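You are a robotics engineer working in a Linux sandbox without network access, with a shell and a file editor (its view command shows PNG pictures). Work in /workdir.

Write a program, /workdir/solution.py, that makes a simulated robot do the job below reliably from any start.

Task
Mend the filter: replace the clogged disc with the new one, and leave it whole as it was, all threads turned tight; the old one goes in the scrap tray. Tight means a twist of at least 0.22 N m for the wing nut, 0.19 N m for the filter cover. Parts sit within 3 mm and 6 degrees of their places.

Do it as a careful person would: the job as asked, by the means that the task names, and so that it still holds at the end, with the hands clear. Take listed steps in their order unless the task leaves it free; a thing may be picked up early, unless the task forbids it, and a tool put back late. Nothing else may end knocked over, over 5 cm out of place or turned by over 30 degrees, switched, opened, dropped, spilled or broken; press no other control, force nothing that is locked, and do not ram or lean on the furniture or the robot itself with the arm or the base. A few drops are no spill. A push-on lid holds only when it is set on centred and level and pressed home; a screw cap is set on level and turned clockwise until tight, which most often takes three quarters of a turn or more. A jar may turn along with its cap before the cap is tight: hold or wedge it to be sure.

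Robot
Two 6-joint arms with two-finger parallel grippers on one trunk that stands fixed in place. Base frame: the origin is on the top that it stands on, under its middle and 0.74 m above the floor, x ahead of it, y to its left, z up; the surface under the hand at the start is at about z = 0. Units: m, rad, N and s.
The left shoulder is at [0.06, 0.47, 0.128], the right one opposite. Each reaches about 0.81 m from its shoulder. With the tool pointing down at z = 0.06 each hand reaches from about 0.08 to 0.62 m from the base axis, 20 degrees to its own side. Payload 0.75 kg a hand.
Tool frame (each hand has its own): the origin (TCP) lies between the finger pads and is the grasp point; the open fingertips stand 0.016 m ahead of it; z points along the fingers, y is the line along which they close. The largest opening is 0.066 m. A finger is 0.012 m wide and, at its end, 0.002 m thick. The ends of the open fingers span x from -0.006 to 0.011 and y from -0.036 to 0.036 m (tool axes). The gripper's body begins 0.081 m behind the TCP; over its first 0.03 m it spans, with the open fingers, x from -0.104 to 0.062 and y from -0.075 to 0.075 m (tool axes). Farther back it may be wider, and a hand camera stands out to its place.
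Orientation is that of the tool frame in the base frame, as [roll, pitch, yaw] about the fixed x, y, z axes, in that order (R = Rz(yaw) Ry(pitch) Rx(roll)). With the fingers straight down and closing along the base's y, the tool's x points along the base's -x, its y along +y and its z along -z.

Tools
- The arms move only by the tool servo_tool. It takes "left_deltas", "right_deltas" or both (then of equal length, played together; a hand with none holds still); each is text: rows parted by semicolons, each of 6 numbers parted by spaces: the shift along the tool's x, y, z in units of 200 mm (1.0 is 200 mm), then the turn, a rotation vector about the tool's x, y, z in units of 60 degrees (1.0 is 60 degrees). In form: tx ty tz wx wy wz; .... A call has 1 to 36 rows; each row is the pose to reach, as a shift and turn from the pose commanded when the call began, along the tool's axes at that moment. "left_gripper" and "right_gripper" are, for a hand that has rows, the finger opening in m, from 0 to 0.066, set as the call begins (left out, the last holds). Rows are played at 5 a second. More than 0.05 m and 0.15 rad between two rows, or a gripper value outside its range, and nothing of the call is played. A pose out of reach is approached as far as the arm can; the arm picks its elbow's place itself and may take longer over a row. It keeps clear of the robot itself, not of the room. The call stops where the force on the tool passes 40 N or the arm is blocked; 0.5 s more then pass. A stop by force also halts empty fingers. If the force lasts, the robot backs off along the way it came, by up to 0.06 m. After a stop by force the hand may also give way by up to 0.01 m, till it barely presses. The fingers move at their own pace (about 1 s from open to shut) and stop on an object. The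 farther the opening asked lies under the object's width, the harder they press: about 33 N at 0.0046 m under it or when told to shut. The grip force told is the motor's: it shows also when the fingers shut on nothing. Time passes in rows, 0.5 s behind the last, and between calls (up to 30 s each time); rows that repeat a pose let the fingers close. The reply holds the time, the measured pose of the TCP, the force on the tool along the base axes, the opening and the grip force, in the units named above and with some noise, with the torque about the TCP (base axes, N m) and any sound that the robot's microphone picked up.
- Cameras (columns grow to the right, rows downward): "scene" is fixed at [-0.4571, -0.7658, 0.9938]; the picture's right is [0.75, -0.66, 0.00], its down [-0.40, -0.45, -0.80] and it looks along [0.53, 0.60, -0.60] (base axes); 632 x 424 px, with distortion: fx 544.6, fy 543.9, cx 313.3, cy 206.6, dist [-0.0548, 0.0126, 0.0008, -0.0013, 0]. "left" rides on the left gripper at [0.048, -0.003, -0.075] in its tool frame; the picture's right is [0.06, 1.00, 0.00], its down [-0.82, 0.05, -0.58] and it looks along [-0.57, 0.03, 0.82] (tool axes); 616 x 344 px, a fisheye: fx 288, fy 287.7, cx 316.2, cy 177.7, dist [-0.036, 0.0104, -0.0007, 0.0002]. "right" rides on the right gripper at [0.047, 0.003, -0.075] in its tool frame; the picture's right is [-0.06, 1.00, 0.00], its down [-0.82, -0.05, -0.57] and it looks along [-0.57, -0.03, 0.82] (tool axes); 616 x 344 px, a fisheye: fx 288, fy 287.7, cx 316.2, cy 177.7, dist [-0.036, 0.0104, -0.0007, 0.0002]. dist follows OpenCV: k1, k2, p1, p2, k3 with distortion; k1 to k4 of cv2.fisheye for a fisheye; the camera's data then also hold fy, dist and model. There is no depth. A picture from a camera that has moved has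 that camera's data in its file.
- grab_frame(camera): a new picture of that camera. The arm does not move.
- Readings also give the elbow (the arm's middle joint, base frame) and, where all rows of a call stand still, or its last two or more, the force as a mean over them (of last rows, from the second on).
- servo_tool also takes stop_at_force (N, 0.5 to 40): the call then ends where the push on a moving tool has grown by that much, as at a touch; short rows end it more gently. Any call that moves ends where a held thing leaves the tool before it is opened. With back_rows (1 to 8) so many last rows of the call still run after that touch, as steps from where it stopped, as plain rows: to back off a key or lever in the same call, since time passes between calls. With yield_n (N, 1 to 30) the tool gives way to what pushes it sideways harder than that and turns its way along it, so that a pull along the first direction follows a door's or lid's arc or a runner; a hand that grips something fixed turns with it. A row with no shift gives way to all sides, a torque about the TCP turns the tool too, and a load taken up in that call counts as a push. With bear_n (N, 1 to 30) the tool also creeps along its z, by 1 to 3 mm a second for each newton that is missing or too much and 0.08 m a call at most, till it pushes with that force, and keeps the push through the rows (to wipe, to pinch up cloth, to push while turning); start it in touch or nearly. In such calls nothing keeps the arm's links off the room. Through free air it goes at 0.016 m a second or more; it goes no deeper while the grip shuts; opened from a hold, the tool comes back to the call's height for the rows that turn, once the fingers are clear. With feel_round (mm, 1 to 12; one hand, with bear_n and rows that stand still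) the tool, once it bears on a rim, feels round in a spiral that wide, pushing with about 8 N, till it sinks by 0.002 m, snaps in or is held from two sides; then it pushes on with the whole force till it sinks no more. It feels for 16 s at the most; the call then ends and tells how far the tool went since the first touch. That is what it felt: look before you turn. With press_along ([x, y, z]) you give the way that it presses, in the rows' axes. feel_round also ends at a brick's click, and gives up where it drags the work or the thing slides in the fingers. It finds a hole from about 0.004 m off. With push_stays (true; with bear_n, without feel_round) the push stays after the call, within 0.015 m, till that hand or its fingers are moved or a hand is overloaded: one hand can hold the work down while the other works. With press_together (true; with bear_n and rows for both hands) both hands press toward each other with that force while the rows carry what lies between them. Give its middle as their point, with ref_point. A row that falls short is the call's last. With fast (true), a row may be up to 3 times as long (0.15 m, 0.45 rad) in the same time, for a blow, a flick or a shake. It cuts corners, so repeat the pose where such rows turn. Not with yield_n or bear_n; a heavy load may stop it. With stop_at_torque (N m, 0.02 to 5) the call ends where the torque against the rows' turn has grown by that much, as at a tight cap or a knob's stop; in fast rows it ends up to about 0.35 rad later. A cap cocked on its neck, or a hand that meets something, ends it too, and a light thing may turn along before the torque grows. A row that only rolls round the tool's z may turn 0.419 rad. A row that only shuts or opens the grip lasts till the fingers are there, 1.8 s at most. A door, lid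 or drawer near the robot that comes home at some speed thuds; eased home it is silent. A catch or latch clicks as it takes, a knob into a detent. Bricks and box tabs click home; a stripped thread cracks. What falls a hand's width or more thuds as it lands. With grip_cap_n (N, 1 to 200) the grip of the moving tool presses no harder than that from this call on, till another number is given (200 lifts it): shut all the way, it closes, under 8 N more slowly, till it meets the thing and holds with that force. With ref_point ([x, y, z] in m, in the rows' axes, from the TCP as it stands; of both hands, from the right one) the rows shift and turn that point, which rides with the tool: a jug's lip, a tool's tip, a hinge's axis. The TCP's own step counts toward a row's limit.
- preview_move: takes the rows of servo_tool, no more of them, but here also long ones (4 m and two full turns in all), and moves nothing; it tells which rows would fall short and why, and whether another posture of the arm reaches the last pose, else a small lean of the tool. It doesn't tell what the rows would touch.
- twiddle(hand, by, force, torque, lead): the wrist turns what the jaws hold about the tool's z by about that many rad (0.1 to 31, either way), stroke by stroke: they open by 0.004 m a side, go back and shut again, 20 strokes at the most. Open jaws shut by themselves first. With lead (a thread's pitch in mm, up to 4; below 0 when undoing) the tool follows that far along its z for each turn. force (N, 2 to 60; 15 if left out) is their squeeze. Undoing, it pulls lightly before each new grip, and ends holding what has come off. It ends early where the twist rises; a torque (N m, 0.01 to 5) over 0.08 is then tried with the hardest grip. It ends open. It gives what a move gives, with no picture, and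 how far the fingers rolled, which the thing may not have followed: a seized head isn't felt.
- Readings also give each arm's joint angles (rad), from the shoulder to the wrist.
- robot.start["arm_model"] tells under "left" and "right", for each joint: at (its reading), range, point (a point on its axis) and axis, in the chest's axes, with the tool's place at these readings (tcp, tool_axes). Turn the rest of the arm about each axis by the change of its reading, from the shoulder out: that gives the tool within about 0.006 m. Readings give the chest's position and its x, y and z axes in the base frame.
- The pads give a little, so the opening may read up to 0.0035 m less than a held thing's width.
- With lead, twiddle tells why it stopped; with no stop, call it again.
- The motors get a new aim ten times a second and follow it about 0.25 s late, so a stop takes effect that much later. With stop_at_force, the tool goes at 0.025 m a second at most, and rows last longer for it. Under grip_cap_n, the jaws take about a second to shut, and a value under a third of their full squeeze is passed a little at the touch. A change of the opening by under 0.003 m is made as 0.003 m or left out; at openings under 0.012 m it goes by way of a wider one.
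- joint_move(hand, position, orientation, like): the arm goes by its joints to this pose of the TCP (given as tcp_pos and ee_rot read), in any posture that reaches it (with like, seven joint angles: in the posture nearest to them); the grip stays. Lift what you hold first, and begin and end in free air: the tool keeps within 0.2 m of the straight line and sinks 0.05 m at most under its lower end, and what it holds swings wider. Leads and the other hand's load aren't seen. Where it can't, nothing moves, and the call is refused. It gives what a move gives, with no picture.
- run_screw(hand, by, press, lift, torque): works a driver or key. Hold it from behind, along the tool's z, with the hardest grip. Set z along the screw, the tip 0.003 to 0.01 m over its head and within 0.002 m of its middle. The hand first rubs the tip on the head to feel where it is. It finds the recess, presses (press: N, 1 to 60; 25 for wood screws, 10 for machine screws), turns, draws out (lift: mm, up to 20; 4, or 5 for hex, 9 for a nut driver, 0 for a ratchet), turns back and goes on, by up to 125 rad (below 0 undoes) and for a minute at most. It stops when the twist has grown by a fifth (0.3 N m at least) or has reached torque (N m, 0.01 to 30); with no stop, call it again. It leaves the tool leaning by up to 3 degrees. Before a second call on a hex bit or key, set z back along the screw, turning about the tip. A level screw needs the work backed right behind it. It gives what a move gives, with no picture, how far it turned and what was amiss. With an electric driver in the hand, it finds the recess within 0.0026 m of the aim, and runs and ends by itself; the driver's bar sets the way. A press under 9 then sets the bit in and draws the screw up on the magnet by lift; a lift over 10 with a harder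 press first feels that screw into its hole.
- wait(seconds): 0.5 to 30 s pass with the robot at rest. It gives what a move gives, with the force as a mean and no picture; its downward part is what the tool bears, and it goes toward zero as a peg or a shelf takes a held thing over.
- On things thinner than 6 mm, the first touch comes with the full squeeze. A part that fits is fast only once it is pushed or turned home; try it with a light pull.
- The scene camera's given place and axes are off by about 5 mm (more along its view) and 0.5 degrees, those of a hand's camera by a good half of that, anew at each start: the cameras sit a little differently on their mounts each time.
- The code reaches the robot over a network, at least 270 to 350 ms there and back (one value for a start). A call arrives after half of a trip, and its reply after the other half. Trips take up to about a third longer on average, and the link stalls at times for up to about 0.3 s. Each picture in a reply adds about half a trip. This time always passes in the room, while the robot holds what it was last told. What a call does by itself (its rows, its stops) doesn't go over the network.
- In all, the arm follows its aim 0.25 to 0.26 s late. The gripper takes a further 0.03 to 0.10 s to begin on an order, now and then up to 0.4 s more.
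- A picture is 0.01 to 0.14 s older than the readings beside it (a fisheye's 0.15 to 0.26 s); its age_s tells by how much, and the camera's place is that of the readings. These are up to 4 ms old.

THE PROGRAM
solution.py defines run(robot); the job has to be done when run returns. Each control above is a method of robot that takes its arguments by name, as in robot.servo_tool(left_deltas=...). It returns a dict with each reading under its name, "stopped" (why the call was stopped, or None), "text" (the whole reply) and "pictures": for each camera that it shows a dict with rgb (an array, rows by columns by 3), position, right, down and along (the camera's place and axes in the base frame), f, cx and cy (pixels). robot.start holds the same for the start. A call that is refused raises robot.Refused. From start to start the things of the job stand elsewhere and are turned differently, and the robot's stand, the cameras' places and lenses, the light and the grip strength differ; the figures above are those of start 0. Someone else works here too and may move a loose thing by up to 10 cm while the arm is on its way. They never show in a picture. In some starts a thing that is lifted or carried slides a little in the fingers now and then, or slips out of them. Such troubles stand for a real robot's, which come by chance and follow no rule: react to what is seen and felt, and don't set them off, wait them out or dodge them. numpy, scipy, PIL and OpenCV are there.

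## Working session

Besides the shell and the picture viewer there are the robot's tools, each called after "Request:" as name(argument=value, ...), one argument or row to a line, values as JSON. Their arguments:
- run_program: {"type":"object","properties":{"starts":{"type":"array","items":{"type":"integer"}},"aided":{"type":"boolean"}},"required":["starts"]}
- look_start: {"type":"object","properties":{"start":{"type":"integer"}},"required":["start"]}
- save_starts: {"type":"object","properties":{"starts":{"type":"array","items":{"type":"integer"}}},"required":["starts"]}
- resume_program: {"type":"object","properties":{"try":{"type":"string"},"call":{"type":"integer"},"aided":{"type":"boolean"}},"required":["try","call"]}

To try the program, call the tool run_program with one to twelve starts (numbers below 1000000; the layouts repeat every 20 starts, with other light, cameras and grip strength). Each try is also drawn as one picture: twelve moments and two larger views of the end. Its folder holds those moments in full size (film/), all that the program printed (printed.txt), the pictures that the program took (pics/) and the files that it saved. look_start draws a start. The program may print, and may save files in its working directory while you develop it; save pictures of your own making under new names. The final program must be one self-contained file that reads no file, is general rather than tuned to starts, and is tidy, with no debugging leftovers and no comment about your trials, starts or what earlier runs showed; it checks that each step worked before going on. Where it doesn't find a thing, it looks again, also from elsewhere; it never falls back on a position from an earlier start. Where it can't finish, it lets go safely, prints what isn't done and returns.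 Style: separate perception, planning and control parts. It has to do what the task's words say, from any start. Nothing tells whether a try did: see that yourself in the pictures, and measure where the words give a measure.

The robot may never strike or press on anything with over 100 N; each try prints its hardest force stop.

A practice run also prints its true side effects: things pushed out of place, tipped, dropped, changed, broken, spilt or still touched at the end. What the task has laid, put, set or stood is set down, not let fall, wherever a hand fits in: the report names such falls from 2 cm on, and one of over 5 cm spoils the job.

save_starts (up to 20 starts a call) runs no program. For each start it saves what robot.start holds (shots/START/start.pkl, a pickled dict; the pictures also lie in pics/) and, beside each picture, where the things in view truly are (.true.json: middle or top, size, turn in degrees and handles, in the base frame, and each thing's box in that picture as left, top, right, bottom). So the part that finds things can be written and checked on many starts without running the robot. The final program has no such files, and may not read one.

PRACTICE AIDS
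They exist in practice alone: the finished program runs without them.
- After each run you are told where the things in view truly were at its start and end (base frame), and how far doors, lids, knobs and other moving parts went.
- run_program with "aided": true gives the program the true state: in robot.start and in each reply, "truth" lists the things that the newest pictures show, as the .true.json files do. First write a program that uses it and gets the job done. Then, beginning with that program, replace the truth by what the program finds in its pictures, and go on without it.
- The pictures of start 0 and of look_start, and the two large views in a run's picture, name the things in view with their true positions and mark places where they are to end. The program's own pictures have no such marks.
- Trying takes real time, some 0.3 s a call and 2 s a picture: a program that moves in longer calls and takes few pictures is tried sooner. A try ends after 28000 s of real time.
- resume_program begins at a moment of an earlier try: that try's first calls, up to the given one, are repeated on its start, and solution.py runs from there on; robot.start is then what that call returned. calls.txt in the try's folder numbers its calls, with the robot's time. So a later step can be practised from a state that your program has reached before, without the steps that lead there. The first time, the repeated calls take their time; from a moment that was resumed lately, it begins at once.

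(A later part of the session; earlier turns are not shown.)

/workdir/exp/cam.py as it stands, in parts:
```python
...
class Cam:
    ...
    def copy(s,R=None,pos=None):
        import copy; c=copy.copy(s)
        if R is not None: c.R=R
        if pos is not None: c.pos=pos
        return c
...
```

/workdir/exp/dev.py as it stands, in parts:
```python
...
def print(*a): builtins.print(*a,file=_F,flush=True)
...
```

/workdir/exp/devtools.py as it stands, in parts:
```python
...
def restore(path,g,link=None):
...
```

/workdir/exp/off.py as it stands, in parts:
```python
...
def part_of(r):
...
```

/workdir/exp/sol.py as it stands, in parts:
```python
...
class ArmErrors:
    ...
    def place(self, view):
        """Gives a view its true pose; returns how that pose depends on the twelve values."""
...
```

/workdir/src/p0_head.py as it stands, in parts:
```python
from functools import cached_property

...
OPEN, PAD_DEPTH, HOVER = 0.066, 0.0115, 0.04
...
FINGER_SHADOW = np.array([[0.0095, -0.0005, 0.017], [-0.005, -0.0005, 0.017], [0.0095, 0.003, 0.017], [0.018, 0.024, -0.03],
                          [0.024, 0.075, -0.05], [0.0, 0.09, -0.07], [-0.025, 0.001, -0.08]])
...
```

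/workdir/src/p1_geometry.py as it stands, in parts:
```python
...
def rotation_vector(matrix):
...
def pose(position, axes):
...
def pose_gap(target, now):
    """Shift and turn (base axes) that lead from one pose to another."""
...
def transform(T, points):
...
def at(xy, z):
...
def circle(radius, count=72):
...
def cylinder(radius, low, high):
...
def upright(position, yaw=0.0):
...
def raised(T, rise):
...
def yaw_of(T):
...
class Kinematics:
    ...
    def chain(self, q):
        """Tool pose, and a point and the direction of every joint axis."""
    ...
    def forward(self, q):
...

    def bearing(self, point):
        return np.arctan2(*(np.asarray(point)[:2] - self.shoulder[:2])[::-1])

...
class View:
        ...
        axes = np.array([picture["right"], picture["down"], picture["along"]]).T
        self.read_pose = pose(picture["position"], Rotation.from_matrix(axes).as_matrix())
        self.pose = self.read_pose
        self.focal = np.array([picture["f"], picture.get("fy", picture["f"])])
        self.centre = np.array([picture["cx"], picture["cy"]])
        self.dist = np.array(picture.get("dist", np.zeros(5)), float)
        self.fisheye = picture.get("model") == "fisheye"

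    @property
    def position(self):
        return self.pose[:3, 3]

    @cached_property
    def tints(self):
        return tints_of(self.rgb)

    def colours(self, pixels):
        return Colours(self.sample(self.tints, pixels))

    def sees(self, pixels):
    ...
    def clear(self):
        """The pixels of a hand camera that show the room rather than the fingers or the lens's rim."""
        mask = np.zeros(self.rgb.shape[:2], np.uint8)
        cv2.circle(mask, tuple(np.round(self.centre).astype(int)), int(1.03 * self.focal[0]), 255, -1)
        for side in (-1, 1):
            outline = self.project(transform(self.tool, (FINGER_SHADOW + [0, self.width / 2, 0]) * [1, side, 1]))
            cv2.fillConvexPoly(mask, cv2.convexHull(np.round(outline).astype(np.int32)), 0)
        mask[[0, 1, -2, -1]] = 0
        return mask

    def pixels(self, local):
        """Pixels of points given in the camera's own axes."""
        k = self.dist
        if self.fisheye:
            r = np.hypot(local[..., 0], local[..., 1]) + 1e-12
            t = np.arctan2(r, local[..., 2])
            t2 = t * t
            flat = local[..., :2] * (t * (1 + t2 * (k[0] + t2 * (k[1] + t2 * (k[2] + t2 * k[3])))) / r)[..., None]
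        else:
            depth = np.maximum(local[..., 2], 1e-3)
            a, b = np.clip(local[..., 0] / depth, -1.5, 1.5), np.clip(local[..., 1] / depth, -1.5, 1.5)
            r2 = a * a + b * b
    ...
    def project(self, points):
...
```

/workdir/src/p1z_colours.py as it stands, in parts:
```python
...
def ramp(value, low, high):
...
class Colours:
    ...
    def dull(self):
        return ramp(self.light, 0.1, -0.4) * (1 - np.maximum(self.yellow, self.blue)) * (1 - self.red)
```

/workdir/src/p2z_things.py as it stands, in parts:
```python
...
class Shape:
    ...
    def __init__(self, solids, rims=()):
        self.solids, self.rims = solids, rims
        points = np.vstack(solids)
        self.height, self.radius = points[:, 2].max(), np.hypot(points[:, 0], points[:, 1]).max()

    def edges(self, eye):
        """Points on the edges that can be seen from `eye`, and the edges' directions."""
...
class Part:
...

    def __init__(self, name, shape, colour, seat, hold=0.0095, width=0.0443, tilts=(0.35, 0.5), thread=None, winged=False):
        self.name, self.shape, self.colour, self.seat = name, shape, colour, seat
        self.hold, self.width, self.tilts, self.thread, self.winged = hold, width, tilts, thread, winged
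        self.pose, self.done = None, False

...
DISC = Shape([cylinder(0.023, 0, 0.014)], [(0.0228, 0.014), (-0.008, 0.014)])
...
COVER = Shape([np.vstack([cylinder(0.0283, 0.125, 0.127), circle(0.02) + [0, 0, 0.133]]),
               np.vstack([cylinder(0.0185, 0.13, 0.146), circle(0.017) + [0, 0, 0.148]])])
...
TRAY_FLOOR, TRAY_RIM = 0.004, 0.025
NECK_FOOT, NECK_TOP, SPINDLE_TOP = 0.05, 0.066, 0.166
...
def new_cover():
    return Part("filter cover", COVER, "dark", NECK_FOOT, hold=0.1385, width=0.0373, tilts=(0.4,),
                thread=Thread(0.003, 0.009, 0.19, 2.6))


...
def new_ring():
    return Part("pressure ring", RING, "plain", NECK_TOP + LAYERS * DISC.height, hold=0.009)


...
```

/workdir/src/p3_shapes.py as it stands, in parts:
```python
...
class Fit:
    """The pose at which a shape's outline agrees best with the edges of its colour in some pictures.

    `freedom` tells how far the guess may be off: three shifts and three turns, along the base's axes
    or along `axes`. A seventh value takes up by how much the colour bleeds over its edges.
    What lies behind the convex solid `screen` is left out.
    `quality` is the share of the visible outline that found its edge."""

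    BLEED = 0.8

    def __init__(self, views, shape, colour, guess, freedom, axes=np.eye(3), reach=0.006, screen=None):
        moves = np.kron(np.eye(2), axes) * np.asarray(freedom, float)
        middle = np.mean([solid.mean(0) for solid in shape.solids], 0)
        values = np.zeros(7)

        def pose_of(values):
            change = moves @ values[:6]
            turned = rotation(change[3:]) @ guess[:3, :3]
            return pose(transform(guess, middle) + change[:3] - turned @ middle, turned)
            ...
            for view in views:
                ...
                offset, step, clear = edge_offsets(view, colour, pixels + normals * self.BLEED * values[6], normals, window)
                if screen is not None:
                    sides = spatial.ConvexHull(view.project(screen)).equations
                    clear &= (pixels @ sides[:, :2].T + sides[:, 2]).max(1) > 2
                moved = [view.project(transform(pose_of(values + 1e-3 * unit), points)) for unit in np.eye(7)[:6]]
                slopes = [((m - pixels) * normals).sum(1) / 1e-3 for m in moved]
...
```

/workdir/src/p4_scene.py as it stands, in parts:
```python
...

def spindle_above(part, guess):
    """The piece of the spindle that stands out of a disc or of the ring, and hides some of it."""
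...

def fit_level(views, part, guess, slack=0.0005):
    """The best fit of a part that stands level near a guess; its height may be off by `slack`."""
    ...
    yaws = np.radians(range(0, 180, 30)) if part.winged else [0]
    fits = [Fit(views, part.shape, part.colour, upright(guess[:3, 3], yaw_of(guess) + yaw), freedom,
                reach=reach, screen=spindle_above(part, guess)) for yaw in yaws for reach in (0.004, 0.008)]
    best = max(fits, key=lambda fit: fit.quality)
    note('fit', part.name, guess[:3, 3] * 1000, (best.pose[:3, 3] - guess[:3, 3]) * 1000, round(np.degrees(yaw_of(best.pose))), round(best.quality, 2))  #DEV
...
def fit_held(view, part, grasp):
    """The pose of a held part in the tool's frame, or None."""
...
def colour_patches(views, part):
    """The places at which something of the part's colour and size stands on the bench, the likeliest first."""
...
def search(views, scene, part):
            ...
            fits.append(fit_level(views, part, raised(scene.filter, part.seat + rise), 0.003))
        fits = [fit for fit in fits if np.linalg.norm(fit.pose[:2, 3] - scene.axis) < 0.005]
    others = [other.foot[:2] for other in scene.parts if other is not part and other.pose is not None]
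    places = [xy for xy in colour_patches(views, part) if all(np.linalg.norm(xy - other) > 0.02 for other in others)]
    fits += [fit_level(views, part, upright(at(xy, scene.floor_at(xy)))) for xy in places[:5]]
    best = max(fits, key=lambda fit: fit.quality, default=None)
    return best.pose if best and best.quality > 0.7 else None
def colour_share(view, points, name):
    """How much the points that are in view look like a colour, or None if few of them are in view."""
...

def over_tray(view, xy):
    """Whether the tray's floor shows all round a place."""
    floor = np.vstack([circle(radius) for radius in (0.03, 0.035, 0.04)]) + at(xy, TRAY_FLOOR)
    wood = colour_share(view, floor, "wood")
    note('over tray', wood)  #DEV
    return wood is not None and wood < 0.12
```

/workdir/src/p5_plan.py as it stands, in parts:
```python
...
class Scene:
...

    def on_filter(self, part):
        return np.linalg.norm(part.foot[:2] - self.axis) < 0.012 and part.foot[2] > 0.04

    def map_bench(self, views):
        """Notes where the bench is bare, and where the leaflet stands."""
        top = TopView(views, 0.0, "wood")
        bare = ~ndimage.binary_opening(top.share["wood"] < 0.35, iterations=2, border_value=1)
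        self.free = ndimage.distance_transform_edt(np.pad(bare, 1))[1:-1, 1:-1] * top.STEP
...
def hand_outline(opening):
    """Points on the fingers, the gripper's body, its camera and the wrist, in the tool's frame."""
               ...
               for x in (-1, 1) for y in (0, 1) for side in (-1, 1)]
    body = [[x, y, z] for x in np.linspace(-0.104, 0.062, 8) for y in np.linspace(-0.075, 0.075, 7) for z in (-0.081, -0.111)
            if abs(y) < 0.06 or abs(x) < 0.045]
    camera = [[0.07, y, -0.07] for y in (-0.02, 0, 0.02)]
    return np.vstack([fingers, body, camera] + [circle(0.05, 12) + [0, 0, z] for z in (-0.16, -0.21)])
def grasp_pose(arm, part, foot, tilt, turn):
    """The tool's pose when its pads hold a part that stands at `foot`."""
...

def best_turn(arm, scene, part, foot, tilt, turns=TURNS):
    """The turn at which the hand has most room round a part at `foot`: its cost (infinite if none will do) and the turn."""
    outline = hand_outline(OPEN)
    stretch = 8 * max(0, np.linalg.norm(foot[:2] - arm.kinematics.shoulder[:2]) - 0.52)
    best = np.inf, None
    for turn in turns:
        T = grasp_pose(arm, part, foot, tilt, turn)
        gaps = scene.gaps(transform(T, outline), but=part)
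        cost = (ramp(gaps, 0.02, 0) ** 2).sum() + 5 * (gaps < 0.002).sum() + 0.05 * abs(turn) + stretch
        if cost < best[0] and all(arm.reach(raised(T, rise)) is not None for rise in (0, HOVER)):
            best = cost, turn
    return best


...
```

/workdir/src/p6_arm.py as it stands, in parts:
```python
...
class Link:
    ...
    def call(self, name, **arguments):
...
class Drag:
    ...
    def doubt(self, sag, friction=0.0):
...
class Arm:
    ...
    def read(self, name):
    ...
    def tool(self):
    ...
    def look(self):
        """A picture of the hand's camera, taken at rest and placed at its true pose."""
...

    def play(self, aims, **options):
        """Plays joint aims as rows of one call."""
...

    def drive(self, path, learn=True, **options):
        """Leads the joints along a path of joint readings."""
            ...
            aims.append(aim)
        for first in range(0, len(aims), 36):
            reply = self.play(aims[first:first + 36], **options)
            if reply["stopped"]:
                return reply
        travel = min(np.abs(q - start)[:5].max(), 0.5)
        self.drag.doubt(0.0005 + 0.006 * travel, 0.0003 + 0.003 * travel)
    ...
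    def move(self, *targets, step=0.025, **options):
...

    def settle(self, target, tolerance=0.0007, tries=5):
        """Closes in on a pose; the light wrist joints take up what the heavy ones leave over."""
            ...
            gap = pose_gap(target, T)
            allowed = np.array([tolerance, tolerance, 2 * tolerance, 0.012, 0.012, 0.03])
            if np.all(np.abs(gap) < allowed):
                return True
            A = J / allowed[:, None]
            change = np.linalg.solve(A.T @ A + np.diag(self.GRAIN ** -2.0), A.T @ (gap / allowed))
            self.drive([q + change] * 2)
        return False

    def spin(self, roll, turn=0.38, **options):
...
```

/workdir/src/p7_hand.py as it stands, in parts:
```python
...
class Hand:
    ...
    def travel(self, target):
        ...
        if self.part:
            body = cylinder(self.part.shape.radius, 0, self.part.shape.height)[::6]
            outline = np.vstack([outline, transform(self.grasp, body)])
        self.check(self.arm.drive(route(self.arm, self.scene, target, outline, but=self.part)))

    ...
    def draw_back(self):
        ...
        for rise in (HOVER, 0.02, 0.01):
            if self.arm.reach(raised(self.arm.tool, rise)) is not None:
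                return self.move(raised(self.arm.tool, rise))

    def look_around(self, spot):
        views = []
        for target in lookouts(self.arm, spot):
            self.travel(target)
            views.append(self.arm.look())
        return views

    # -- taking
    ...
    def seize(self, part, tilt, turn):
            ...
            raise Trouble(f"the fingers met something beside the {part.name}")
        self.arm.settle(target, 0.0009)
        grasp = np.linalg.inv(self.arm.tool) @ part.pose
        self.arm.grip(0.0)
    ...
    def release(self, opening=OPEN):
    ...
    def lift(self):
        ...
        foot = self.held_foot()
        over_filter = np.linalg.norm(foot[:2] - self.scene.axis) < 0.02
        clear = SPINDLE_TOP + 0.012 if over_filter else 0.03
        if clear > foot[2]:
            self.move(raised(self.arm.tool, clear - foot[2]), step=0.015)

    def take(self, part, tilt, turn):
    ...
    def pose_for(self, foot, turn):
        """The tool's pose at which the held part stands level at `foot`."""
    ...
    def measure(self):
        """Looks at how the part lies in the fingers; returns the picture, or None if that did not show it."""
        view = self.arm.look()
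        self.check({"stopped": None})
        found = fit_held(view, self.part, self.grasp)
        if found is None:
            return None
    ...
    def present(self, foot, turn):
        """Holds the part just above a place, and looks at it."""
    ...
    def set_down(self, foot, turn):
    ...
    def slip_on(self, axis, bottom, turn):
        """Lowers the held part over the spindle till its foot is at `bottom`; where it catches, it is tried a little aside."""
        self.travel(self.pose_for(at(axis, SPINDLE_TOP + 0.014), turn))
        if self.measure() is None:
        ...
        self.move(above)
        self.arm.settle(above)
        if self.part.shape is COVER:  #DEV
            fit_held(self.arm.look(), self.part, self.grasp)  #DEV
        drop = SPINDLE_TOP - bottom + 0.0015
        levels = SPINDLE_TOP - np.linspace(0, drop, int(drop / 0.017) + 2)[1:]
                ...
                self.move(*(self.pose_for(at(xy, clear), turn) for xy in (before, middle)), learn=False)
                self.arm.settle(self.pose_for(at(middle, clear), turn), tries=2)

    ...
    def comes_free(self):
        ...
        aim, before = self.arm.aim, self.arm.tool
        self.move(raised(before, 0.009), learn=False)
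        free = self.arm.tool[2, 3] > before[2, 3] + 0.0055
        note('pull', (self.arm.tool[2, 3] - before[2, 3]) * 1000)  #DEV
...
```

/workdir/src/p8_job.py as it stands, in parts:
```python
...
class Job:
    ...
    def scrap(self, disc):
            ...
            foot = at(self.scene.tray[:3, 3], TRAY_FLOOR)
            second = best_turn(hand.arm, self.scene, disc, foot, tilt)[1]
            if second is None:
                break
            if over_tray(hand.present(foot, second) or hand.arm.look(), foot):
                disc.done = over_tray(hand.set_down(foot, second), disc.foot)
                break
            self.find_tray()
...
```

```bash
cd /workdir/src; python - <<'E'
import re
def sub(f,a,b,n=1):
    s=open(f).read(); assert s.count(a)>=1,(f,a); assert n!=1 or s.count(a)==1,(f,a,s.count(a)); open(f,'w').write(s.replace(a,b))
sub('p0_head.py','from functools import cached_property','import copy\nfrom functools import cached_property')
# views
sub('p1_geometry.py','''        for side in (-1, 1):
            outline = self.project(transform(self.tool, (FINGER_SHADOW + [0, self.width / 2, 0]) * [1, side, 1]))
            cv2.fillConvexPoly(mask, cv2.convexHull(np.round(outline).astype(np.int32)), 0)
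        mask[[0, 1, -2, -1]] = 0
        return mask
''','''        mask[[0, 1, -2, -1]] = 0
        return self.blank(mask, [transform(self.tool, (FINGER_SHADOW + [0, self.width / 2, 0]) * [1, side, 1]) for side in (-1, 1)])

    def blank(self, mask, solids):
        for solid in solids:
            cv2.fillConvexPoly(mask, cv2.convexHull(np.round(self.project(solid)).astype(np.int32)), 0)
        return mask

    def without(self, *solids):
        """The same view with all that some convex solids cover left out."""
        view = copy.copy(self)
        view.tints, view.clear = self.tints, self.blank(self.clear.copy(), solids)
        return view
''')
sub('p1_geometry.py','''    def bearing(self, point):
        return np.arctan2(*(np''','''    def stretch(self, q):
        """How nearly straight the arm is, up to 1."""
        shoulder, elbow, wrist = self.chain(q)[1][[1, 2, 4]]
        return np.linalg.norm(wrist - shoulder) / (np.linalg.norm(elbow - shoulder) + np.linalg.norm(wrist - elbow))

    def bearing(self, point):
        return np.arctan2(*(np''')
sub('p1z_colours.py','''        return ramp(self.light, 0.1, -0.4) * (1 - np.maximum''','''        faded = ramp(self.warm, 0.26, 0.19) * ramp(self.light, 0.35, 0.1)
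        return np.maximum(ramp(self.light, 0.1, -0.4), faded) * (1 - np.maximum''')
sub('p2z_things.py','hold=0.0095, width','hold=0.012, width')
sub('p2z_things.py','hold=0.1385','hold=0.142')
sub('p2z_things.py','hold=0.009)','hold=0.011)')
sub('p2z_things.py','''    @property
    def foot(self):
        return self.pose[:3, 3]
''','''    @property
    def foot(self):
        return self.pose[:3, 3]
''')
sub('p2z_things.py','''        self.height, self.radius = points[:, 2].max(), np.hypot(points[:, 0], points[:, 1]).max()
''','''        self.height, self.radius = points[:, 2].max(), np.hypot(points[:, 0], points[:, 1]).max()
        self.hull = cylinder(self.radius + 0.001, 0, self.height)[::4]
''')
sub('p3_shapes.py','''    What lies behind the convex solid `screen` is left out.
''','')
sub('p3_shapes.py',', reach=0.006, screen=None):',', reach=0.006):')
sub('p3_shapes.py','''                if screen is not None:
                    sides = spatial.ConvexHull(view.project(screen)).equations
                    clear &= (pixels @ sides[:, :2].T + sides[:, 2]).max(1) > 2
''','')
s=open('p4_scene.py').read()
a=s.index('def spindle_above'); b=s.index('def fit_level')
s=s[:a]+s[b:]
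open('p4_scene.py','w').write(s)
sub('p4_scene.py','''    fits = [Fit(views, part.shape, part.colour, upright(guess[:3, 3], yaw_of(guess) + yaw), freedom,
                reach=reach, screen=spindle_above(part, guess)) for yaw in yaws for reach in (0.004, 0.008)]
''','''    if not part.thread and guess[2, 3] > NECK_FOOT:
        spindle = cylinder(0.0085, part.shape.height + 0.002, SPINDLE_TOP - guess[2, 3]) + guess[:3, 3]
        views = [view.without(spindle) for view in views]
    fits = [Fit(views, part.shape, part.colour, upright(guess[:3, 3], yaw_of(guess) + yaw), freedom, reach=reach)
            for yaw in yaws for reach in (0.004, 0.008)]
''')
sub('p4_scene.py','''        fits = [fit for fit in fits if np.linalg.norm(fit.pose[:2, 3] - scene.axis) < 0.005]
    others = [other.foot[:2] for other in scene.parts if other is not part and other.pose is not None]
    places = [xy for xy in colour_patches(views, part) if all(np.linalg.norm(xy - other) > 0.02 for other in others)]
''','''        fits = [fit for fit in fits if np.linalg.norm(fit.pose[:2, 3] - scene.axis) < 0.005]
        for fit in fits:
            fit.pose[2, 3] = np.clip(fit.pose[2, 3], part.seat, part.seat + (part.thread.length if part.thread else 0))
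    places = [xy for xy in colour_patches(views, part) if scene.gaps(at(xy, 0.02)[None], but=part).min() > 0.005]
''')
sub('p4_scene.py','''def over_tray(view, xy):
    """Whether the tray's floor shows all round a place."""
    floor = np.vstack([circle(radius) for radius in (0.03, 0.035, 0.04)]) + at(xy, TRAY_FLOOR)
    wood = colour_share(view, floor, "wood")
''','''def over_tray(view, disc_pose):
    """Whether the tray's floor shows all round the place under a disc."""
    floor = np.vstack([circle(radius) for radius in (0.03, 0.034, 0.038)]) + at(disc_pose[:3, 3], TRAY_FLOOR)
    wood = colour_share(view.without(transform(disc_pose, DISC.hull)), floor, "wood")
''')
# plan
sub('p5_plan.py','''    body = [[x, y, z] for x in np.linspace(-0.104, 0.062, 8) for y in np.linspace(-0.075, 0.075, 7) for z in (-0.081, -0.111)
            if abs(y) < 0.06 or abs(x) < 0.045]
''','''    body = [[x, y, z] for z, count in ((-0.081, 14), (-0.111, 7)) for x in np.linspace(-0.104, 0.062, count + 1)
            for y in np.linspace(-0.075, 0.075, count) if abs(y) < 0.06 or abs(x) < 0.045]
''')
sub('p5_plan.py','''    def on_filter(self, part):
        return np.linalg.norm(part.foot[:2] - self.axis) < 0.012 and part.foot[2] > 0.04
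''','''    def on_filter(self, part):
        return np.linalg.norm(part.foot[:2] - self.axis) < 0.012 and part.foot[2] > 0.04

    def free_height(self, foot):
        """The height to which a part at `foot` has to rise before it can go sideways."""
        return SPINDLE_TOP + 0.012 if np.linalg.norm(foot[:2] - self.axis) < 0.02 else max(foot[2], 0.03)
''')
sub('p5_plan.py','''    outline = hand_outline(OPEN)
    stretch = 8 * max(0, np.linalg.norm(foot[:2] - arm.kinematics.shoulder[:2]) - 0.52)
    best = np.inf, None
    for turn in turns:
        T = grasp_pose(arm, part, foot, tilt, turn)
        gaps = scene.gaps(transform(T, outline), but=part)
        cost = (ramp(gaps, 0.02, 0) ** 2).sum() + 5 * (gaps < 0.002).sum() + 0.05 * abs(turn) + stretch
        if cost < best[0] and all(arm.reach(raised(T, rise)) is not None for rise in (0, HOVER)):
            best = cost, turn
    return best
''','''    rise = max(HOVER, scene.free_height(foot) - foot[2])
    costs = [grasp_cost(arm, scene, part, grasp_pose(arm, part, foot, tilt, turn), rise) + 0.05 * abs(turn) for turn in turns]
    return min(costs), turns[np.argmin(costs)]
''')
sub('p5_plan.py','''def best_turn(''','''def grasp_cost(arm, scene, part, T, rise=HOVER):
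    """How cramped and how stretched the arm is at a grasp and up to `rise` above it; infinite if it can't be done."""
    gaps = scene.gaps(transform(T, hand_outline(OPEN)), but=part)
    if gaps.min() < 0.001 or arm.reach(T) is None or (highest := arm.reach(raised(T, rise))) is None:
        return np.inf
    return (ramp(gaps, 0.02, 0) ** 2).sum() + 2 * ramp(arm.kinematics.stretch(highest), 0.88, 1) ** 2


def best_turn(''')
# arm
s=open('p6_arm.py').read()
a=s.index('    def play('); b=s.index('    def drive(')
s=s[:a]+'''    def spaced(self, aims):
        """The aims, with more put in between wherever a row would be too long."""
        spaced = [self.aim]
        for aim in aims:
            gap = pose_gap(self.kinematics.forward(aim), self.kinematics.forward(spaced[-1]))
            turn = 0.14 if np.any(aim[:5] != spaced[-1][:5]) else 0.4
            count = 1 + int(max(np.linalg.norm(gap[:3]) / 0.045, np.linalg.norm(gap[3:]) / turn))
            spaced += list(np.linspace(spaced[-1], aim, count + 1)[1:])
        return spaced[1:]

    def play(self, aims, **options):
        """Plays joint aims as rows, in as few calls as can be."""
        aims = self.spaced(aims)
        for batch in (aims[first:first + 36] for first in range(0, len(aims), 36)):
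            base = np.linalg.inv(self.kinematics.forward(self.aim))
            steps = [base @ self.kinematics.forward(aim) for aim in batch]
            rows = [np.r_[T[:3, 3] / 0.2, rotation_vector(T[:3, :3]) / (np.pi / 3)] for T in steps]
            options[f"{self.hand}_deltas"] = "; ".join(" ".join(f"{v:.5f}" for v in row) for row in rows)
            reply = self.link.call("servo_tool", **options)
            self.aim = batch[-1]
            if reply["stopped"]:
                self.aim, self.anchored = self.joints, False
                self.drag.doubt(0.005)
                break
        return reply

'''+s[b:]
open('p6_arm.py','w').write(s)
sub('p6_arm.py','''        for first in range(0, len(aims), 36):
            reply = self.play(aims[first:first + 36], **options)
            if reply["stopped"]:
                return reply
''','''        reply = self.play(aims, **options)
        if reply["stopped"]:
            return reply
''')
sub('p6_arm.py','def settle(self, target, tolerance=0.0007, tries=5):','def settle(self, target, aside, height, tries=4):')
sub('p6_arm.py','allowed = np.array([tolerance, tolerance, 2 * tolerance, 0.012, 0.012, 0.03])','allowed = np.array([aside, aside, height, 0.012, 0.012, 0.03])')
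sub('p6_arm.py','''            if np.all(np.abs(gap) < allowed):
                return True''','''            if np.all(np.abs(gap) < allowed):
                break''')
sub('p6_arm.py','''            self.drive([q + change] * 2)
        return False
''','''            self.drive([q + change] * 2)
''')
# hand
sub('p7_hand.py','''            body = cylinder(self.part.shape.radius, 0, self.part.shape.height)[::6]
            outline = np.vstack([outline, transform(self.grasp, body)])
''','''            outline = np.vstack([outline, transform(self.grasp, self.part.shape.hull)])
''')
sub('p7_hand.py','''            if self.arm.reach(raised(self.arm.tool, rise)) is not None:
                return self.move(raised(self.arm.tool, rise))
''','''            if self.arm.reach(raised(self.arm.tool, rise)) is not None:
                self.move(raised(self.arm.tool, rise), learn=False)
                break
        if self.arm.width < OPEN - 0.003:
            self.release()
''')
sub('p7_hand.py','''            views.append(self.arm.look())
        return views
''','''            view = self.arm.look()
            views.append(view.without(transform(view.tool @ self.grasp, self.part.shape.hull)) if self.part else view)
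        return views
''')
sub('p7_hand.py','''        self.arm.settle(target, 0.0009)
''','''        self.arm.settle(target, 0.0011, 0.0025 if part.thread else 0.0015)
        if abs(self.arm.tool[2, 3] - target[2, 3]) > (0.003 if part.thread else 0.002):
            self.arm.settle(target, 0.0025, 0.0015)
''')
sub('p7_hand.py','''        over_filter = np.linalg.norm(foot[:2] - self.scene.axis) < 0.02
        clear = SPINDLE_TOP + 0.012 if over_filter else 0.03
        if clear > foot[2]:
            self.move(raised(self.arm.tool, clear - foot[2]), step=0.015)
''','''        if self.scene.free_height(foot) > foot[2]:
            self.move(raised(self.arm.tool, self.scene.free_height(foot) - foot[2]), step=0.015)
''')
sub('p7_hand.py','self.pose_for(at(axis, SPINDLE_TOP + 0.014), turn)','self.pose_for(at(axis, SPINDLE_TOP + 0.012), turn)')
sub('p7_hand.py','self.arm.settle(above)','self.arm.settle(above, 0.0008, 0.003)')
sub('p7_hand.py','''        if self.part.shape is COVER:  #DEV
            fit_held(self.arm.look(), self.part, self.grasp)  #DEV
''','')
sub('p7_hand.py','self.arm.settle(self.pose_for(at(middle, clear), turn), tries=2)','self.arm.settle(self.pose_for(at(middle, clear), turn), 0.0008, 0.003, tries=2)')
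sub('p7_hand.py','''        self.move(raised(before, 0.009), learn=False)
        free = self.arm.tool[2, 3] > before[2, 3] + 0.0055''','''        self.move(raised(before, 0.009), learn=False)
        free = self.arm.tool[2, 3] > before[2, 3] + 0.003''')
sub('p8_job.py','''            second = best_turn(hand.arm, self.scene, disc, foot, tilt)[1]
            if second is None:
                break
            if over_tray(hand.present(foot, second) or hand.arm.look(), foot):
                disc.done = over_tray(hand.set_down(foot, second), disc.foot)
''','''            cost, second = best_turn(hand.arm, self.scene, disc, foot, tilt)
            if not np.isfinite(cost):
                break
            view = hand.present(foot, second) or hand.arm.look()
            if over_tray(view, view.tool @ hand.grasp):
                view = hand.set_down(foot, second)
                disc.done = over_tray(view, disc.pose)
''')
E
./build.sh dev; cd ../exp; cat > v4.py <<'E'
from off import *
import devtools,sol
for r in fits('01[45]_start*'):
    if r['colour']=='dull' and r['quality']>0.69:
        v=r['views'][0]; T=r['pose']; p=part_of(r)
        if r['kind']=='fit': q=fit_level([v],p,r['guess']); print(r['run'],r['call'],'%.2f %.2f'%(r['quality'],q.quality),(q.pose-T)[:3,3]*1000,end=' ')
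        else: print(r['run'],r['call'],end=' ')
        sol.note=lambda *a:print(*a,end=' ') if a[0]=='over tray' else 0
        print(over_tray(v,T) if T[2,3]<0.05 else '')
job,name,args=devtools.restore(f'/workdir/runs/015_start3/state/582.pkl',vars(sol))
c=new_cover(); arm=job.left.arm
for z in (0.172,0.178,0.182,0.186,0.19):
  for x in (0.29,0.3):
    q=arm.reach(grasp_pose(arm,c,[x,-0.005,z],0.4,0)); print(z,x,None if q is None else arm.kinematics.stretch(q))
for x in (0.29,0.3):
    q=arm.reach(grasp_pose(arm,c,[x,-0.005,0.071],0,0)); print('vertical',x,None if q is None else arm.kinematics.stretch(q))
E
python v4.py
```

```text
014_start10 347 0.82 0.97 [-0.11 -0.58  0.95] 
014_start10 358 over tray 0.0 True
014_start10 363 1.00 1.00 [-0.4   0.01  2.15] over tray 0.0 True
014_start4 371 over tray 0.0 True
014_start4 376 0.99 1.00 [-0.3   0.2   1.58] over tray 0.0 True
015_start0 280 0.99 0.99 [ 0.03  0.01 -0.02] 
015_start0 295 0.98 0.97 [ 0.02  0.1  -0.07] 
015_start0 301 over tray 0.0 True
015_start0 306 0.99 0.92 [ 0.39  0.08 -0.01] over tray 0.0 True
015_start1 298 0.98 0.98 [ 0.02  0.03 -0.01] 
015_start1 302 0.96 0.98 [-0.01  0.06 -0.01] 
015_start10 320 0.98 0.98 [ 0.05  0.01 -0.02] 
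015_start10 324 0.92 0.98 [-0.25  0.14 -0.1 ] 
015_start3 333 0.99 0.99 [0.01 0.03 0.02] 
015_start3 337 0.97 0.98 [-0.02  0.09  0.03] 
015_start3 346 over tray 0.0 True
015_start3 351 0.99 0.99 [ 0.4   0.03 -0.03] over tray 0.0 True
015_start4 288 0.91 0.97 [-0.01 -0.08  0.03] 
015_start4 292 0.93 0.97 [ 0.13  0.26 -0.04] 
015_start4 300 over tray 0.0 True
015_start4 312 over tray 0.9774436354637146 False
015_start4 317 0.70 0.96 [ 0.11 -0.26 -0.09] over tray 1.0 False
015_start6 283 0.97 0.98 [ 0.02  0.04 -0.01] 
015_start6 287 0.97 0.99 [ 0.04  0.04 -0.05] 
015_start6 294 over tray 0.0 True
015_start6 299 0.98 0.99 [0.07 0.15 0.02] over tray 0.0 True
0.172 0.29 0.9662245682058063
0.172 0.3 0.9718666929619817
0.178 0.29 0.9727619126256563
0.178 0.3 0.9783630875100957
0.182 0.29 0.9771541084287514
0.182 0.3 0.9827649634824999
0.186 0.29 0.9815949690137942
0.186 0.3 0.9871818775364523
0.19 0.29 0.9860593441149421
0.19 0.3 0.9916357146678264
vertical 0.29 0.9986648976757211
vertical 0.3 None
```

Request:
run_program(
  starts=[2,3,10,5,1,7,8,9,11,12],
  aided=true,
)

```text
start 2: the program ran to its end; ended at 1161 s after 566 calls; force stops 0; side effects: none; picture: runs/016_start2/film.png
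truly, at the start (base frame, m): disc middle [0.109, 0.02, 0.007], turned -26.0 degrees; yellow disc middle [0.24, 0.05, 0.087], turned -90.0 degrees; blue disc middle [0.24, 0.05, 0.101], turned -90.0 degrees; yellow disc middle [0.24, 0.05, 0.115], turned -90.0 degrees; blue disc middle [0.24, 0.05, 0.129], turned -90.0 degrees; pressure ring middle [0.24, 0.05, 0.142], turned -90.0 degrees; wing nut middle [0.24, 0.05, 0.158], turned -90.0 degrees; filter cover middle [0.24, 0.05, 0.124], turned -90.0 degrees; clogged disc middle [0.24, 0.05, 0.073], turned -90.0 degrees; scrap tray top [0.31, -0.22, 0.004], turned -90.0 degrees; scrap tray middle [0.31, -0.22, 0.013], turned -90.0 degrees; leaflet middle [0.504, 0.003, 0.133], turned -92.0 degrees
truly, at the end (base frame, m): disc middle [0.24, 0.049, 0.073], turned 15.0 degrees; yellow disc middle [0.24, 0.049, 0.087], turned -90.0 degrees; blue disc middle [0.24, 0.05, 0.101], turned -85.0 degrees; yellow disc middle [0.24, 0.049, 0.115], turned -113.0 degrees; blue disc middle [0.24, 0.051, 0.129], turned -90.0 degrees; pressure ring middle [0.239, 0.05, 0.142], turned -115.0 degrees; filter cover middle [0.24, 0.05, 0.124], turned 24.0 degrees; clogged disc middle [0.311, -0.22, 0.011], turned -168.0 degrees; scrap tray top [0.31, -0.22, 0.004], turned -90.0 degrees; scrap tray middle [0.31, -0.22, 0.013], turned -90.0 degrees
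The filter is mended.

start 3: the program ran to its end; ended at 1186 s after 571 calls; force stops 0; side effects: none; picture: runs/016_start3/film.png
truly, at the start (base frame, m): disc middle [0.216, -0.162, 0.007], turned 117.0 degrees; yellow disc middle [0.29, 0.0, 0.087], turned -90.0 degrees; blue disc middle [0.29, 0.0, 0.101], turned -90.0 degrees; yellow disc middle [0.29, 0.0, 0.115], turned -90.0 degrees; blue disc middle [0.29, 0.0, 0.129], turned -90.0 degrees; pressure ring middle [0.29, 0.0, 0.142], turned -90.0 degrees; wing nut middle [0.29, 0.0, 0.158], turned -90.0 degrees; filter cover middle [0.29, 0.0, 0.124], turned -90.0 degrees; clogged disc middle [0.29, 0.0, 0.073], turned -90.0 degrees; scrap tray top [0.36, -0.27, 0.004], turned -90.0 degrees; scrap tray middle [0.36, -0.27, 0.013], turned -90.0 degrees; thumb nut middle [0.245, 0.65, 0.009], turned -90.0 degrees; drilled log middle [0.325, 0.695, 0.036], turned -90.0 degrees; drilled log middle [0.405, 0.695, 0.036], turned -90.0 degrees; thumb nut middle [0.245, 0.71, 0.009], turned -90.0 degrees; leaflet middle [0.589, -0.104, 0.133], turned -99.0 degrees
truly, at the end (base frame, m): disc middle [0.29, 0.0, 0.073], turned 118.0 degrees; yellow disc middle [0.289, 0.0, 0.087], turned -91.0 degrees; blue disc middle [0.29, 0.001, 0.101], turned -90.0 degrees; yellow disc middle [0.289, 0.0, 0.115], turned -82.0 degrees; blue disc middle [0.289, 0.0, 0.129], turned -89.0 degrees; pressure ring middle [0.29, 0.001, 0.142], turned -86.0 degrees; wing nut middle [0.29, 0.0, 0.158], turned 86.0 degrees; filter cover middle [0.29, 0.0, 0.124], turned 12.0 degrees; clogged disc middle [0.358, -0.273, 0.011], turned -149.0 degrees; scrap tray top [0.36, -0.27, 0.004], turned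 -90.0 degrees; scrap tray middle [0.36, -0.27, 0.013], turned -90.0 degrees; thumb nut middle [0.245, 0.65, 0.009], turned -90.0 degrees
The filter is mended.

start 10: the program ran to its end; ended at 1196 s after 581 calls; force stops 0; side effects: none; picture: runs/016_start10/film.png
truly, at the start (base frame, m): disc middle [0.19, -0.136, 0.007], turned 116.0 degrees; yellow disc middle [0.24, 0.05, 0.087], turned -90.0 degrees; blue disc middle [0.24, 0.05, 0.101], turned -90.0 degrees; yellow disc middle [0.24, 0.05, 0.115], turned -90.0 degrees; blue disc middle [0.24, 0.05, 0.129], turned -90.0 degrees; pressure ring middle [0.24, 0.05, 0.142], turned -90.0 degrees; wing nut middle [0.24, 0.05, 0.158], turned -90.0 degrees; filter cover middle [0.24, 0.05, 0.124], turned -90.0 degrees; clogged disc middle [0.24, 0.05, 0.073], turned -90.0 degrees; scrap tray top [0.31, -0.22, 0.004], turned -90.0 degrees; scrap tray middle [0.31, -0.22, 0.013], turned -90.0 degrees; leaflet middle [0.527, -0.021, 0.133], turned -79.0 degrees; drilled log middle [0.275, 0.745, 0.036], turned -90.0 degrees; thumb nut middle [0.195, 0.7, 0.009], turned -90.0 degrees; drilled log middle [0.355, 0.745, 0.036], turned -90.0 degrees; thumb nut middle [0.195, 0.76, 0.009], turned -90.0 degrees
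truly, at the end (base frame, m): disc middle [0.24, 0.05, 0.073], turned 127.0 degrees; yellow disc middle [0.239, 0.05, 0.087], turned -89.0 degrees; blue disc middle [0.24, 0.05, 0.101], turned -84.0 degrees; yellow disc middle [0.24, 0.05, 0.115], turned -85.0 degrees; blue disc middle [0.239, 0.05, 0.129], turned -166.0 degrees; pressure ring middle [0.24, 0.05, 0.142], turned -88.0 degrees; wing nut middle [0.24, 0.05, 0.158], turned 85.0 degrees; filter cover middle [0.24, 0.05, 0.124], turned 25.0 degrees; clogged disc middle [0.308, -0.222, 0.011], turned -162.0 degrees; scrap tray top [0.31, -0.22, 0.004], turned -90.0 degrees; scrap tray middle [0.31, -0.22, 0.013], turned -90.0 degrees
The filter is mended.

start 5: the program ran to its end; ended at 1152 s after 561 calls; force stops 0; side effects: none; picture: runs/016_start5/film.png
truly, at the start (base frame, m): disc middle [0.331, -0.064, 0.007], turned 113.0 degrees; yellow disc middle [0.24, 0.0, 0.087], turned -90.0 degrees; blue disc middle [0.24, 0.0, 0.101], turned -90.0 degrees; yellow disc middle [0.24, 0.0, 0.115], turned -90.0 degrees; blue disc middle [0.24, 0.0, 0.129], turned -90.0 degrees; pressure ring middle [0.24, 0.0, 0.142], turned -90.0 degrees; wing nut middle [0.24, 0.0, 0.158], turned -90.0 degrees; filter cover middle [0.24, 0.0, 0.124], turned -90.0 degrees; clogged disc middle [0.24, 0.0, 0.073], turned -90.0 degrees; scrap tray top [0.214, -0.192, 0.004], turned 9.0 degrees; leaflet middle [0.478, -0.108, 0.133], turned -91.0 degrees; scrap tray middle [0.214, -0.192, 0.013], turned 9.0 degrees
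truly, at the end (base frame, m): disc middle [0.241, 0.0, 0.073], turned 106.0 degrees; yellow disc middle [0.24, -0.001, 0.087], turned -89.0 degrees; blue disc middle [0.24, 0.0, 0.101], turned -98.0 degrees; yellow disc middle [0.24, -0.001, 0.115], turned -87.0 degrees; blue disc middle [0.24, 0.0, 0.129], turned -89.0 degrees; pressure ring middle [0.24, 0.0, 0.142], turned -88.0 degrees; wing nut middle [0.24, 0.0, 0.158], turned -98.0 degrees; filter cover middle [0.24, 0.0, 0.124], turned 24.0 degrees; clogged disc middle [0.216, -0.194, 0.011], turned -96.0 degrees; scrap tray top [0.214, -0.192, 0.004], turned 9.0 degrees; scrap tray middle [0.214, -0.192, 0.013], turned 9.0 degrees; leaflet middle [0.478, -0.108, 0.133], turned -91.0 degrees
The filter is mended.

start 1: the program ran to its end; ended at 2099 s after 884 calls; force stops 0; side effects: none; picture: runs/016_start1/film.png
truly, at the start (base frame, m): disc middle [0.104, -0.178, 0.007], turned 176.0 degrees; yellow disc middle [0.24, 0.05, 0.087], turned -90.0 degrees; blue disc middle [0.24, 0.05, 0.101], turned -90.0 degrees; yellow disc middle [0.24, 0.05, 0.115], turned -90.0 degrees; blue disc middle [0.24, 0.05, 0.129], turned -90.0 degrees; pressure ring middle [0.24, 0.05, 0.142], turned -90.0 degrees; wing nut middle [0.24, 0.05, 0.158], turned -90.0 degrees; filter cover middle [0.24, 0.05, 0.124], turned -90.0 degrees; clogged disc middle [0.24, 0.05, 0.073], turned -90.0 degrees; scrap tray top [0.31, -0.22, 0.004], turned -90.0 degrees; scrap tray middle [0.31, -0.22, 0.013], turned -90.0 degrees; drilled log middle [0.275, 0.745, 0.036], turned -90.0 degrees; thumb nut middle [0.195, 0.7, 0.009], turned -90.0 degrees; drilled log middle [0.355, 0.745, 0.036],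 turned -90.0 degrees; leaflet middle [0.532, 0.046, 0.133], turned -83.0 degrees; thumb nut middle [0.195, 0.76, 0.009], turned -90.0 degrees
truly, at the end (base frame, m): disc middle [0.239, 0.05, 0.073], turned -166.0 degrees; yellow disc middle [0.24, 0.049, 0.087], turned -85.0 degrees; blue disc middle [0.24, 0.05, 0.101], turned -90.0 degrees; yellow disc middle [0.24, 0.049, 0.115], turned -88.0 degrees; blue disc middle [0.24, 0.05, 0.129], turned -87.0 degrees; pressure ring middle [0.239, 0.05, 0.142], turned -86.0 degrees; wing nut middle [-0.096, 0.085, 0.01], turned -142.0 degrees; filter cover middle [0.251, 0.346, 0.074], turned 47.0 degrees; clogged disc middle [0.308, -0.217, 0.011], turned -166.0 degrees; scrap tray top [0.31, -0.22, 0.004], turned -90.0 degrees; scrap tray middle [0.31, -0.22, 0.013], turned -90.0 degrees
Trouble: the fingers did not shut on the wing nut.
Trouble: the wing nut is not to be seen.
Trouble: the wing nut is not to be seen.
Trouble: the wing nut is not to be seen.
Trouble: the wing nut is not to be seen.
Trouble: the wing nut is not to be seen.
Stopped: too many troubles in one step.
Not done: the filter cover is not in its place; the wing nut is not in its place.

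start 7: the program ran to its end; ended at 475 s after 210 calls; force stops 0; side effects: filter pack4 is still touched; picture: runs/016_start7/film.png
truly, at the start (base frame, m): disc middle [0.067, 0.111, 0.007], turned 65.0 degrees; yellow disc middle [0.19, 0.05, 0.087], turned -90.0 degrees; blue disc middle [0.19, 0.05, 0.101], turned -90.0 degrees; yellow disc middle [0.19, 0.05, 0.115], turned -90.0 degrees; blue disc middle [0.19, 0.05, 0.129], turned -90.0 degrees; pressure ring middle [0.19, 0.05, 0.142], turned -90.0 degrees; wing nut middle [0.19, 0.05, 0.158], turned -90.0 degrees; filter cover middle [0.19, 0.05, 0.124], turned -90.0 degrees; clogged disc middle [0.19, 0.05, 0.073], turned -90.0 degrees; scrap tray top [0.26, -0.22, 0.004], turned -90.0 degrees; leaflet middle [0.392, 0.121, 0.133], turned -92.0 degrees; scrap tray middle [0.26, -0.22, 0.013], turned -90.0 degrees
truly, at the end (base frame, m): disc middle [0.067, 0.111, 0.007], turned 65.0 degrees; yellow disc middle [0.19, 0.05, 0.087], turned -90.0 degrees; blue disc middle [0.19, 0.05, 0.101], turned -90.0 degrees; yellow disc middle [0.19, 0.05, 0.115], turned -90.0 degrees; blue disc middle [0.19, 0.051, 0.186], turned -90.0 degrees; pressure ring middle [0.1, 0.194, 0.006], turned -49.0 degrees; wing nut middle [0.175, 0.223, 0.01], turned -155.0 degrees; filter cover middle [0.252, 0.343, 0.074], turned 68.0 degrees; clogged disc middle [0.19, 0.05, 0.073], turned -90.0 degrees; scrap tray top [0.26, -0.22, 0.004], turned -90.0 degrees; leaflet middle [0.392, 0.121, 0.133], turned -92.0 degrees; scrap tray middle [0.26, -0.22, 0.013], turned -90.0 degrees
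Trouble: no room to set the blue disc down.
Trouble: no room to set the blue disc down.
Trouble: no room to set the blue disc down.
Trouble: no room to set the blue disc down.
Trouble: no room to set the blue disc down.
Trouble: no room to set the blue disc down.
Stopped: too many troubles in one step.
Trouble: no room to set the blue disc down.
Trouble: no room to set the blue disc down.
Trouble: no room to set the blue disc down.
Trouble: no room to set the blue disc down.
Trouble: no room to set the blue disc down.
Trouble: no room to set the blue disc down.
Stopped: too many troubles in one step.
Not done: the filter cover is not in its place; the wing nut is not in its place; the pressure ring is not in its place; the new disc is not in its place; the blue disc is not in its place; the clogged disc is still in the filter.

start 8: the program ran to its end; ended at 1152 s after 562 calls; force stops 0; side effects: none; picture: runs/016_start8/film.png
truly, at the start (base frame, m): disc middle [0.13, -0.249, 0.007], turned 29.0 degrees; yellow disc middle [0.19, 0.0, 0.087], turned -90.0 degrees; blue disc middle [0.19, 0.0, 0.101], turned -90.0 degrees; yellow disc middle [0.19, 0.0, 0.115], turned -90.0 degrees; blue disc middle [0.19, 0.0, 0.129], turned -90.0 degrees; pressure ring middle [0.19, 0.0, 0.142], turned -90.0 degrees; wing nut middle [0.19, 0.0, 0.158], turned -90.0 degrees; filter cover middle [0.19, 0.0, 0.124], turned -90.0 degrees; clogged disc middle [0.19, 0.0, 0.073], turned -90.0 degrees; scrap tray top [0.26, -0.27, 0.004], turned -90.0 degrees; drilled log middle [0.305, 0.695, 0.036], turned -90.0 degrees; scrap tray middle [0.26, -0.27, 0.013], turned -90.0 degrees; drilled log middle [0.225, 0.695, 0.036], turned -90.0 degrees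; thumb nut middle [0.145, 0.65, 0.009], turned -90.0 degrees; thick bamboo tube middle [0.232, 0.777, 0.041], turned -90.0 degrees; thumb nut middle [0.145, 0.71, 0.009], turned -90.0 degrees
truly, at the end (base frame, m): disc middle [0.19, 0.0, 0.073], turned -42.0 degrees; yellow disc middle [0.19, 0.001, 0.087], turned -89.0 degrees; blue disc middle [0.19, 0.0, 0.101], turned -89.0 degrees; yellow disc middle [0.19, 0.001, 0.115], turned -89.0 degrees; blue disc middle [0.19, 0.001, 0.129], turned -90.0 degrees; pressure ring middle [0.19, 0.001, 0.142], turned -116.0 degrees; wing nut middle [0.19, 0.0, 0.158], turned -105.0 degrees; filter cover middle [0.19, 0.0, 0.124], turned 25.0 degrees; clogged disc middle [0.26, -0.272, 0.011], turned -170.0 degrees; scrap tray top [0.26, -0.27, 0.004], turned -90.0 degrees; scrap tray middle [0.26, -0.27, 0.013], turned -90.0 degrees; leaflet middle [0.429, 0.084, 0.133], turned -103.0 degrees
Trouble: the fingers did not shut on the pressure ring.
The filter is mended.

start 9: the program ran to its end; ended at 1226 s after 580 calls; force stops 0; side effects: none; picture: runs/016_start9/film.png
truly, at the start (base frame, m): disc middle [0.318, -0.097, 0.007], turned -32.0 degrees; yellow disc middle [0.24, 0.05, 0.087], turned -90.0 degrees; blue disc middle [0.24, 0.05, 0.101], turned -90.0 degrees; yellow disc middle [0.24, 0.05, 0.115], turned -90.0 degrees; blue disc middle [0.24, 0.05, 0.129], turned -90.0 degrees; pressure ring middle [0.24, 0.05, 0.142], turned -90.0 degrees; wing nut middle [0.24, 0.05, 0.158], turned -90.0 degrees; filter cover middle [0.24, 0.05, 0.124], turned -90.0 degrees; clogged disc middle [0.24, 0.05, 0.073], turned -90.0 degrees; scrap tray top [0.31, -0.22, 0.004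], turned -90.0 degrees; leaflet middle [0.466, 0.177, 0.133], turned -80.0 degrees; scrap tray middle [0.31, -0.22, 0.013], turned -90.0 degrees
truly, at the end (base frame, m): disc middle [0.24, 0.05, 0.073], turned -13.0 degrees; yellow disc middle [0.24, 0.05, 0.087], turned -87.0 degrees; blue disc middle [0.24, 0.049, 0.101], turned -89.0 degrees; yellow disc middle [0.24, 0.049, 0.115], turned -90.0 degrees; blue disc middle [0.24, 0.05, 0.129], turned -89.0 degrees; pressure ring middle [0.239, 0.05, 0.142], turned -114.0 degrees; wing nut middle [0.24, 0.05, 0.158], turned -93.0 degrees; filter cover middle [0.24, 0.05, 0.124], turned 28.0 degrees; clogged disc middle [0.311, -0.221, 0.011], turned -167.0 degrees; scrap tray top [0.31, -0.22, 0.004], turned -90.0 degrees; scrap tray middle [0.31, -0.22, 0.013], turned -90.0 degrees; leaflet middle [0.466, 0.177, 0.133], turned -80.0 degrees
Trouble: the filter cover slipped out of the fingers.
The filter is mended.

start 11: the program ran to its end; ended at 1276 s after 622 calls; force stops 0; side effects: none; picture: runs/016_start11/film.png
truly, at the start (base frame, m): disc middle [0.109, -0.004, 0.007], turned 49.0 degrees; yellow disc middle [0.24, 0.05, 0.087], turned -90.0 degrees; blue disc middle [0.24, 0.05, 0.101], turned -90.0 degrees; yellow disc middle [0.24, 0.05, 0.115], turned -90.0 degrees; blue disc middle [0.24, 0.05, 0.129], turned -90.0 degrees; pressure ring middle [0.24, 0.05, 0.142], turned -90.0 degrees; wing nut middle [0.24, 0.05, 0.158], turned -90.0 degrees; filter cover middle [0.24, 0.05, 0.124], turned -90.0 degrees; clogged disc middle [0.24, 0.05, 0.073], turned -90.0 degrees; scrap tray top [0.31, -0.22, 0.004], turned -90.0 degrees; leaflet middle [0.467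, 0.174, 0.133], turned -82.0 degrees; scrap tray middle [0.31, -0.22, 0.013], turned -90.0 degrees
truly, at the end (base frame, m): disc middle [0.24, 0.049, 0.073], turned 141.0 degrees; yellow disc middle [0.24, 0.049, 0.087], turned -89.0 degrees; blue disc middle [0.24, 0.05, 0.101], turned -89.0 degrees; yellow disc middle [0.24, 0.049, 0.115], turned -90.0 degrees; blue disc middle [0.241, 0.05, 0.129], turned -113.0 degrees; pressure ring middle [0.24, 0.05, 0.142], turned -91.0 degrees; wing nut middle [0.24, 0.05, 0.158], turned -98.0 degrees; filter cover middle [0.24, 0.05, 0.124], turned 22.0 degrees; clogged disc middle [0.311, -0.223, 0.011], turned -170.0 degrees; scrap tray top [0.31, -0.22, 0.004], turned -90.0 degrees; scrap tray middle [0.31, -0.22, 0.013], turned -90.0 degrees; leaflet middle [0.467, 0.174, 0.133], turned -82.0 degrees
The filter is mended.

start 12: the program ran to its end; ended at 1199 s after 593 calls; force stops 0; side effects: none; picture: runs/016_start12/film.png
truly, at the start (base frame, m): disc middle [0.112, 0.093, 0.007], turned 100.0 degrees; yellow disc middle [0.24, 0.05, 0.087], turned -90.0 degrees; blue disc middle [0.24, 0.05, 0.101], turned -90.0 degrees; yellow disc middle [0.24, 0.05, 0.115], turned -90.0 degrees; blue disc middle [0.24, 0.05, 0.129], turned -90.0 degrees; pressure ring middle [0.24, 0.05, 0.142], turned -90.0 degrees; wing nut middle [0.24, 0.05, 0.158], turned -90.0 degrees; filter cover middle [0.24, 0.05, 0.124], turned -90.0 degrees; clogged disc middle [0.24, 0.05, 0.073], turned -90.0 degrees; scrap tray top [0.31, -0.22, 0.004], turned -90.0 degrees; scrap tray middle [0.31, -0.22, 0.013], turned -90.0 degrees; leaflet middle [0.562, 0.187, 0.133], turned -90.0 degrees
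truly, at the end (base frame, m): disc middle [0.24, 0.051, 0.073], turned 116.0 degrees; yellow disc middle [0.24, 0.049, 0.087], turned -88.0 degrees; blue disc middle [0.24, 0.05, 0.101], turned -84.0 degrees; yellow disc middle [0.24, 0.051, 0.115], turned -88.0 degrees; blue disc middle [0.24, 0.051, 0.129], turned -86.0 degrees; pressure ring middle [0.24, 0.05, 0.142], turned -66.0 degrees; wing nut middle [0.24, 0.05, 0.158], turned -141.0 degrees; filter cover middle [0.24, 0.05, 0.124], turned 22.0 degrees; clogged disc middle [0.312, -0.222, 0.011], turned -167.0 degrees; scrap tray top [0.31, -0.22, 0.004], turned -90.0 degrees; scrap tray middle [0.31, -0.22, 0.013], turned -90.0 degrees; leaflet middle [0.562, 0.187, 0.133], turned -90.0 degrees
The filter is mended.
```

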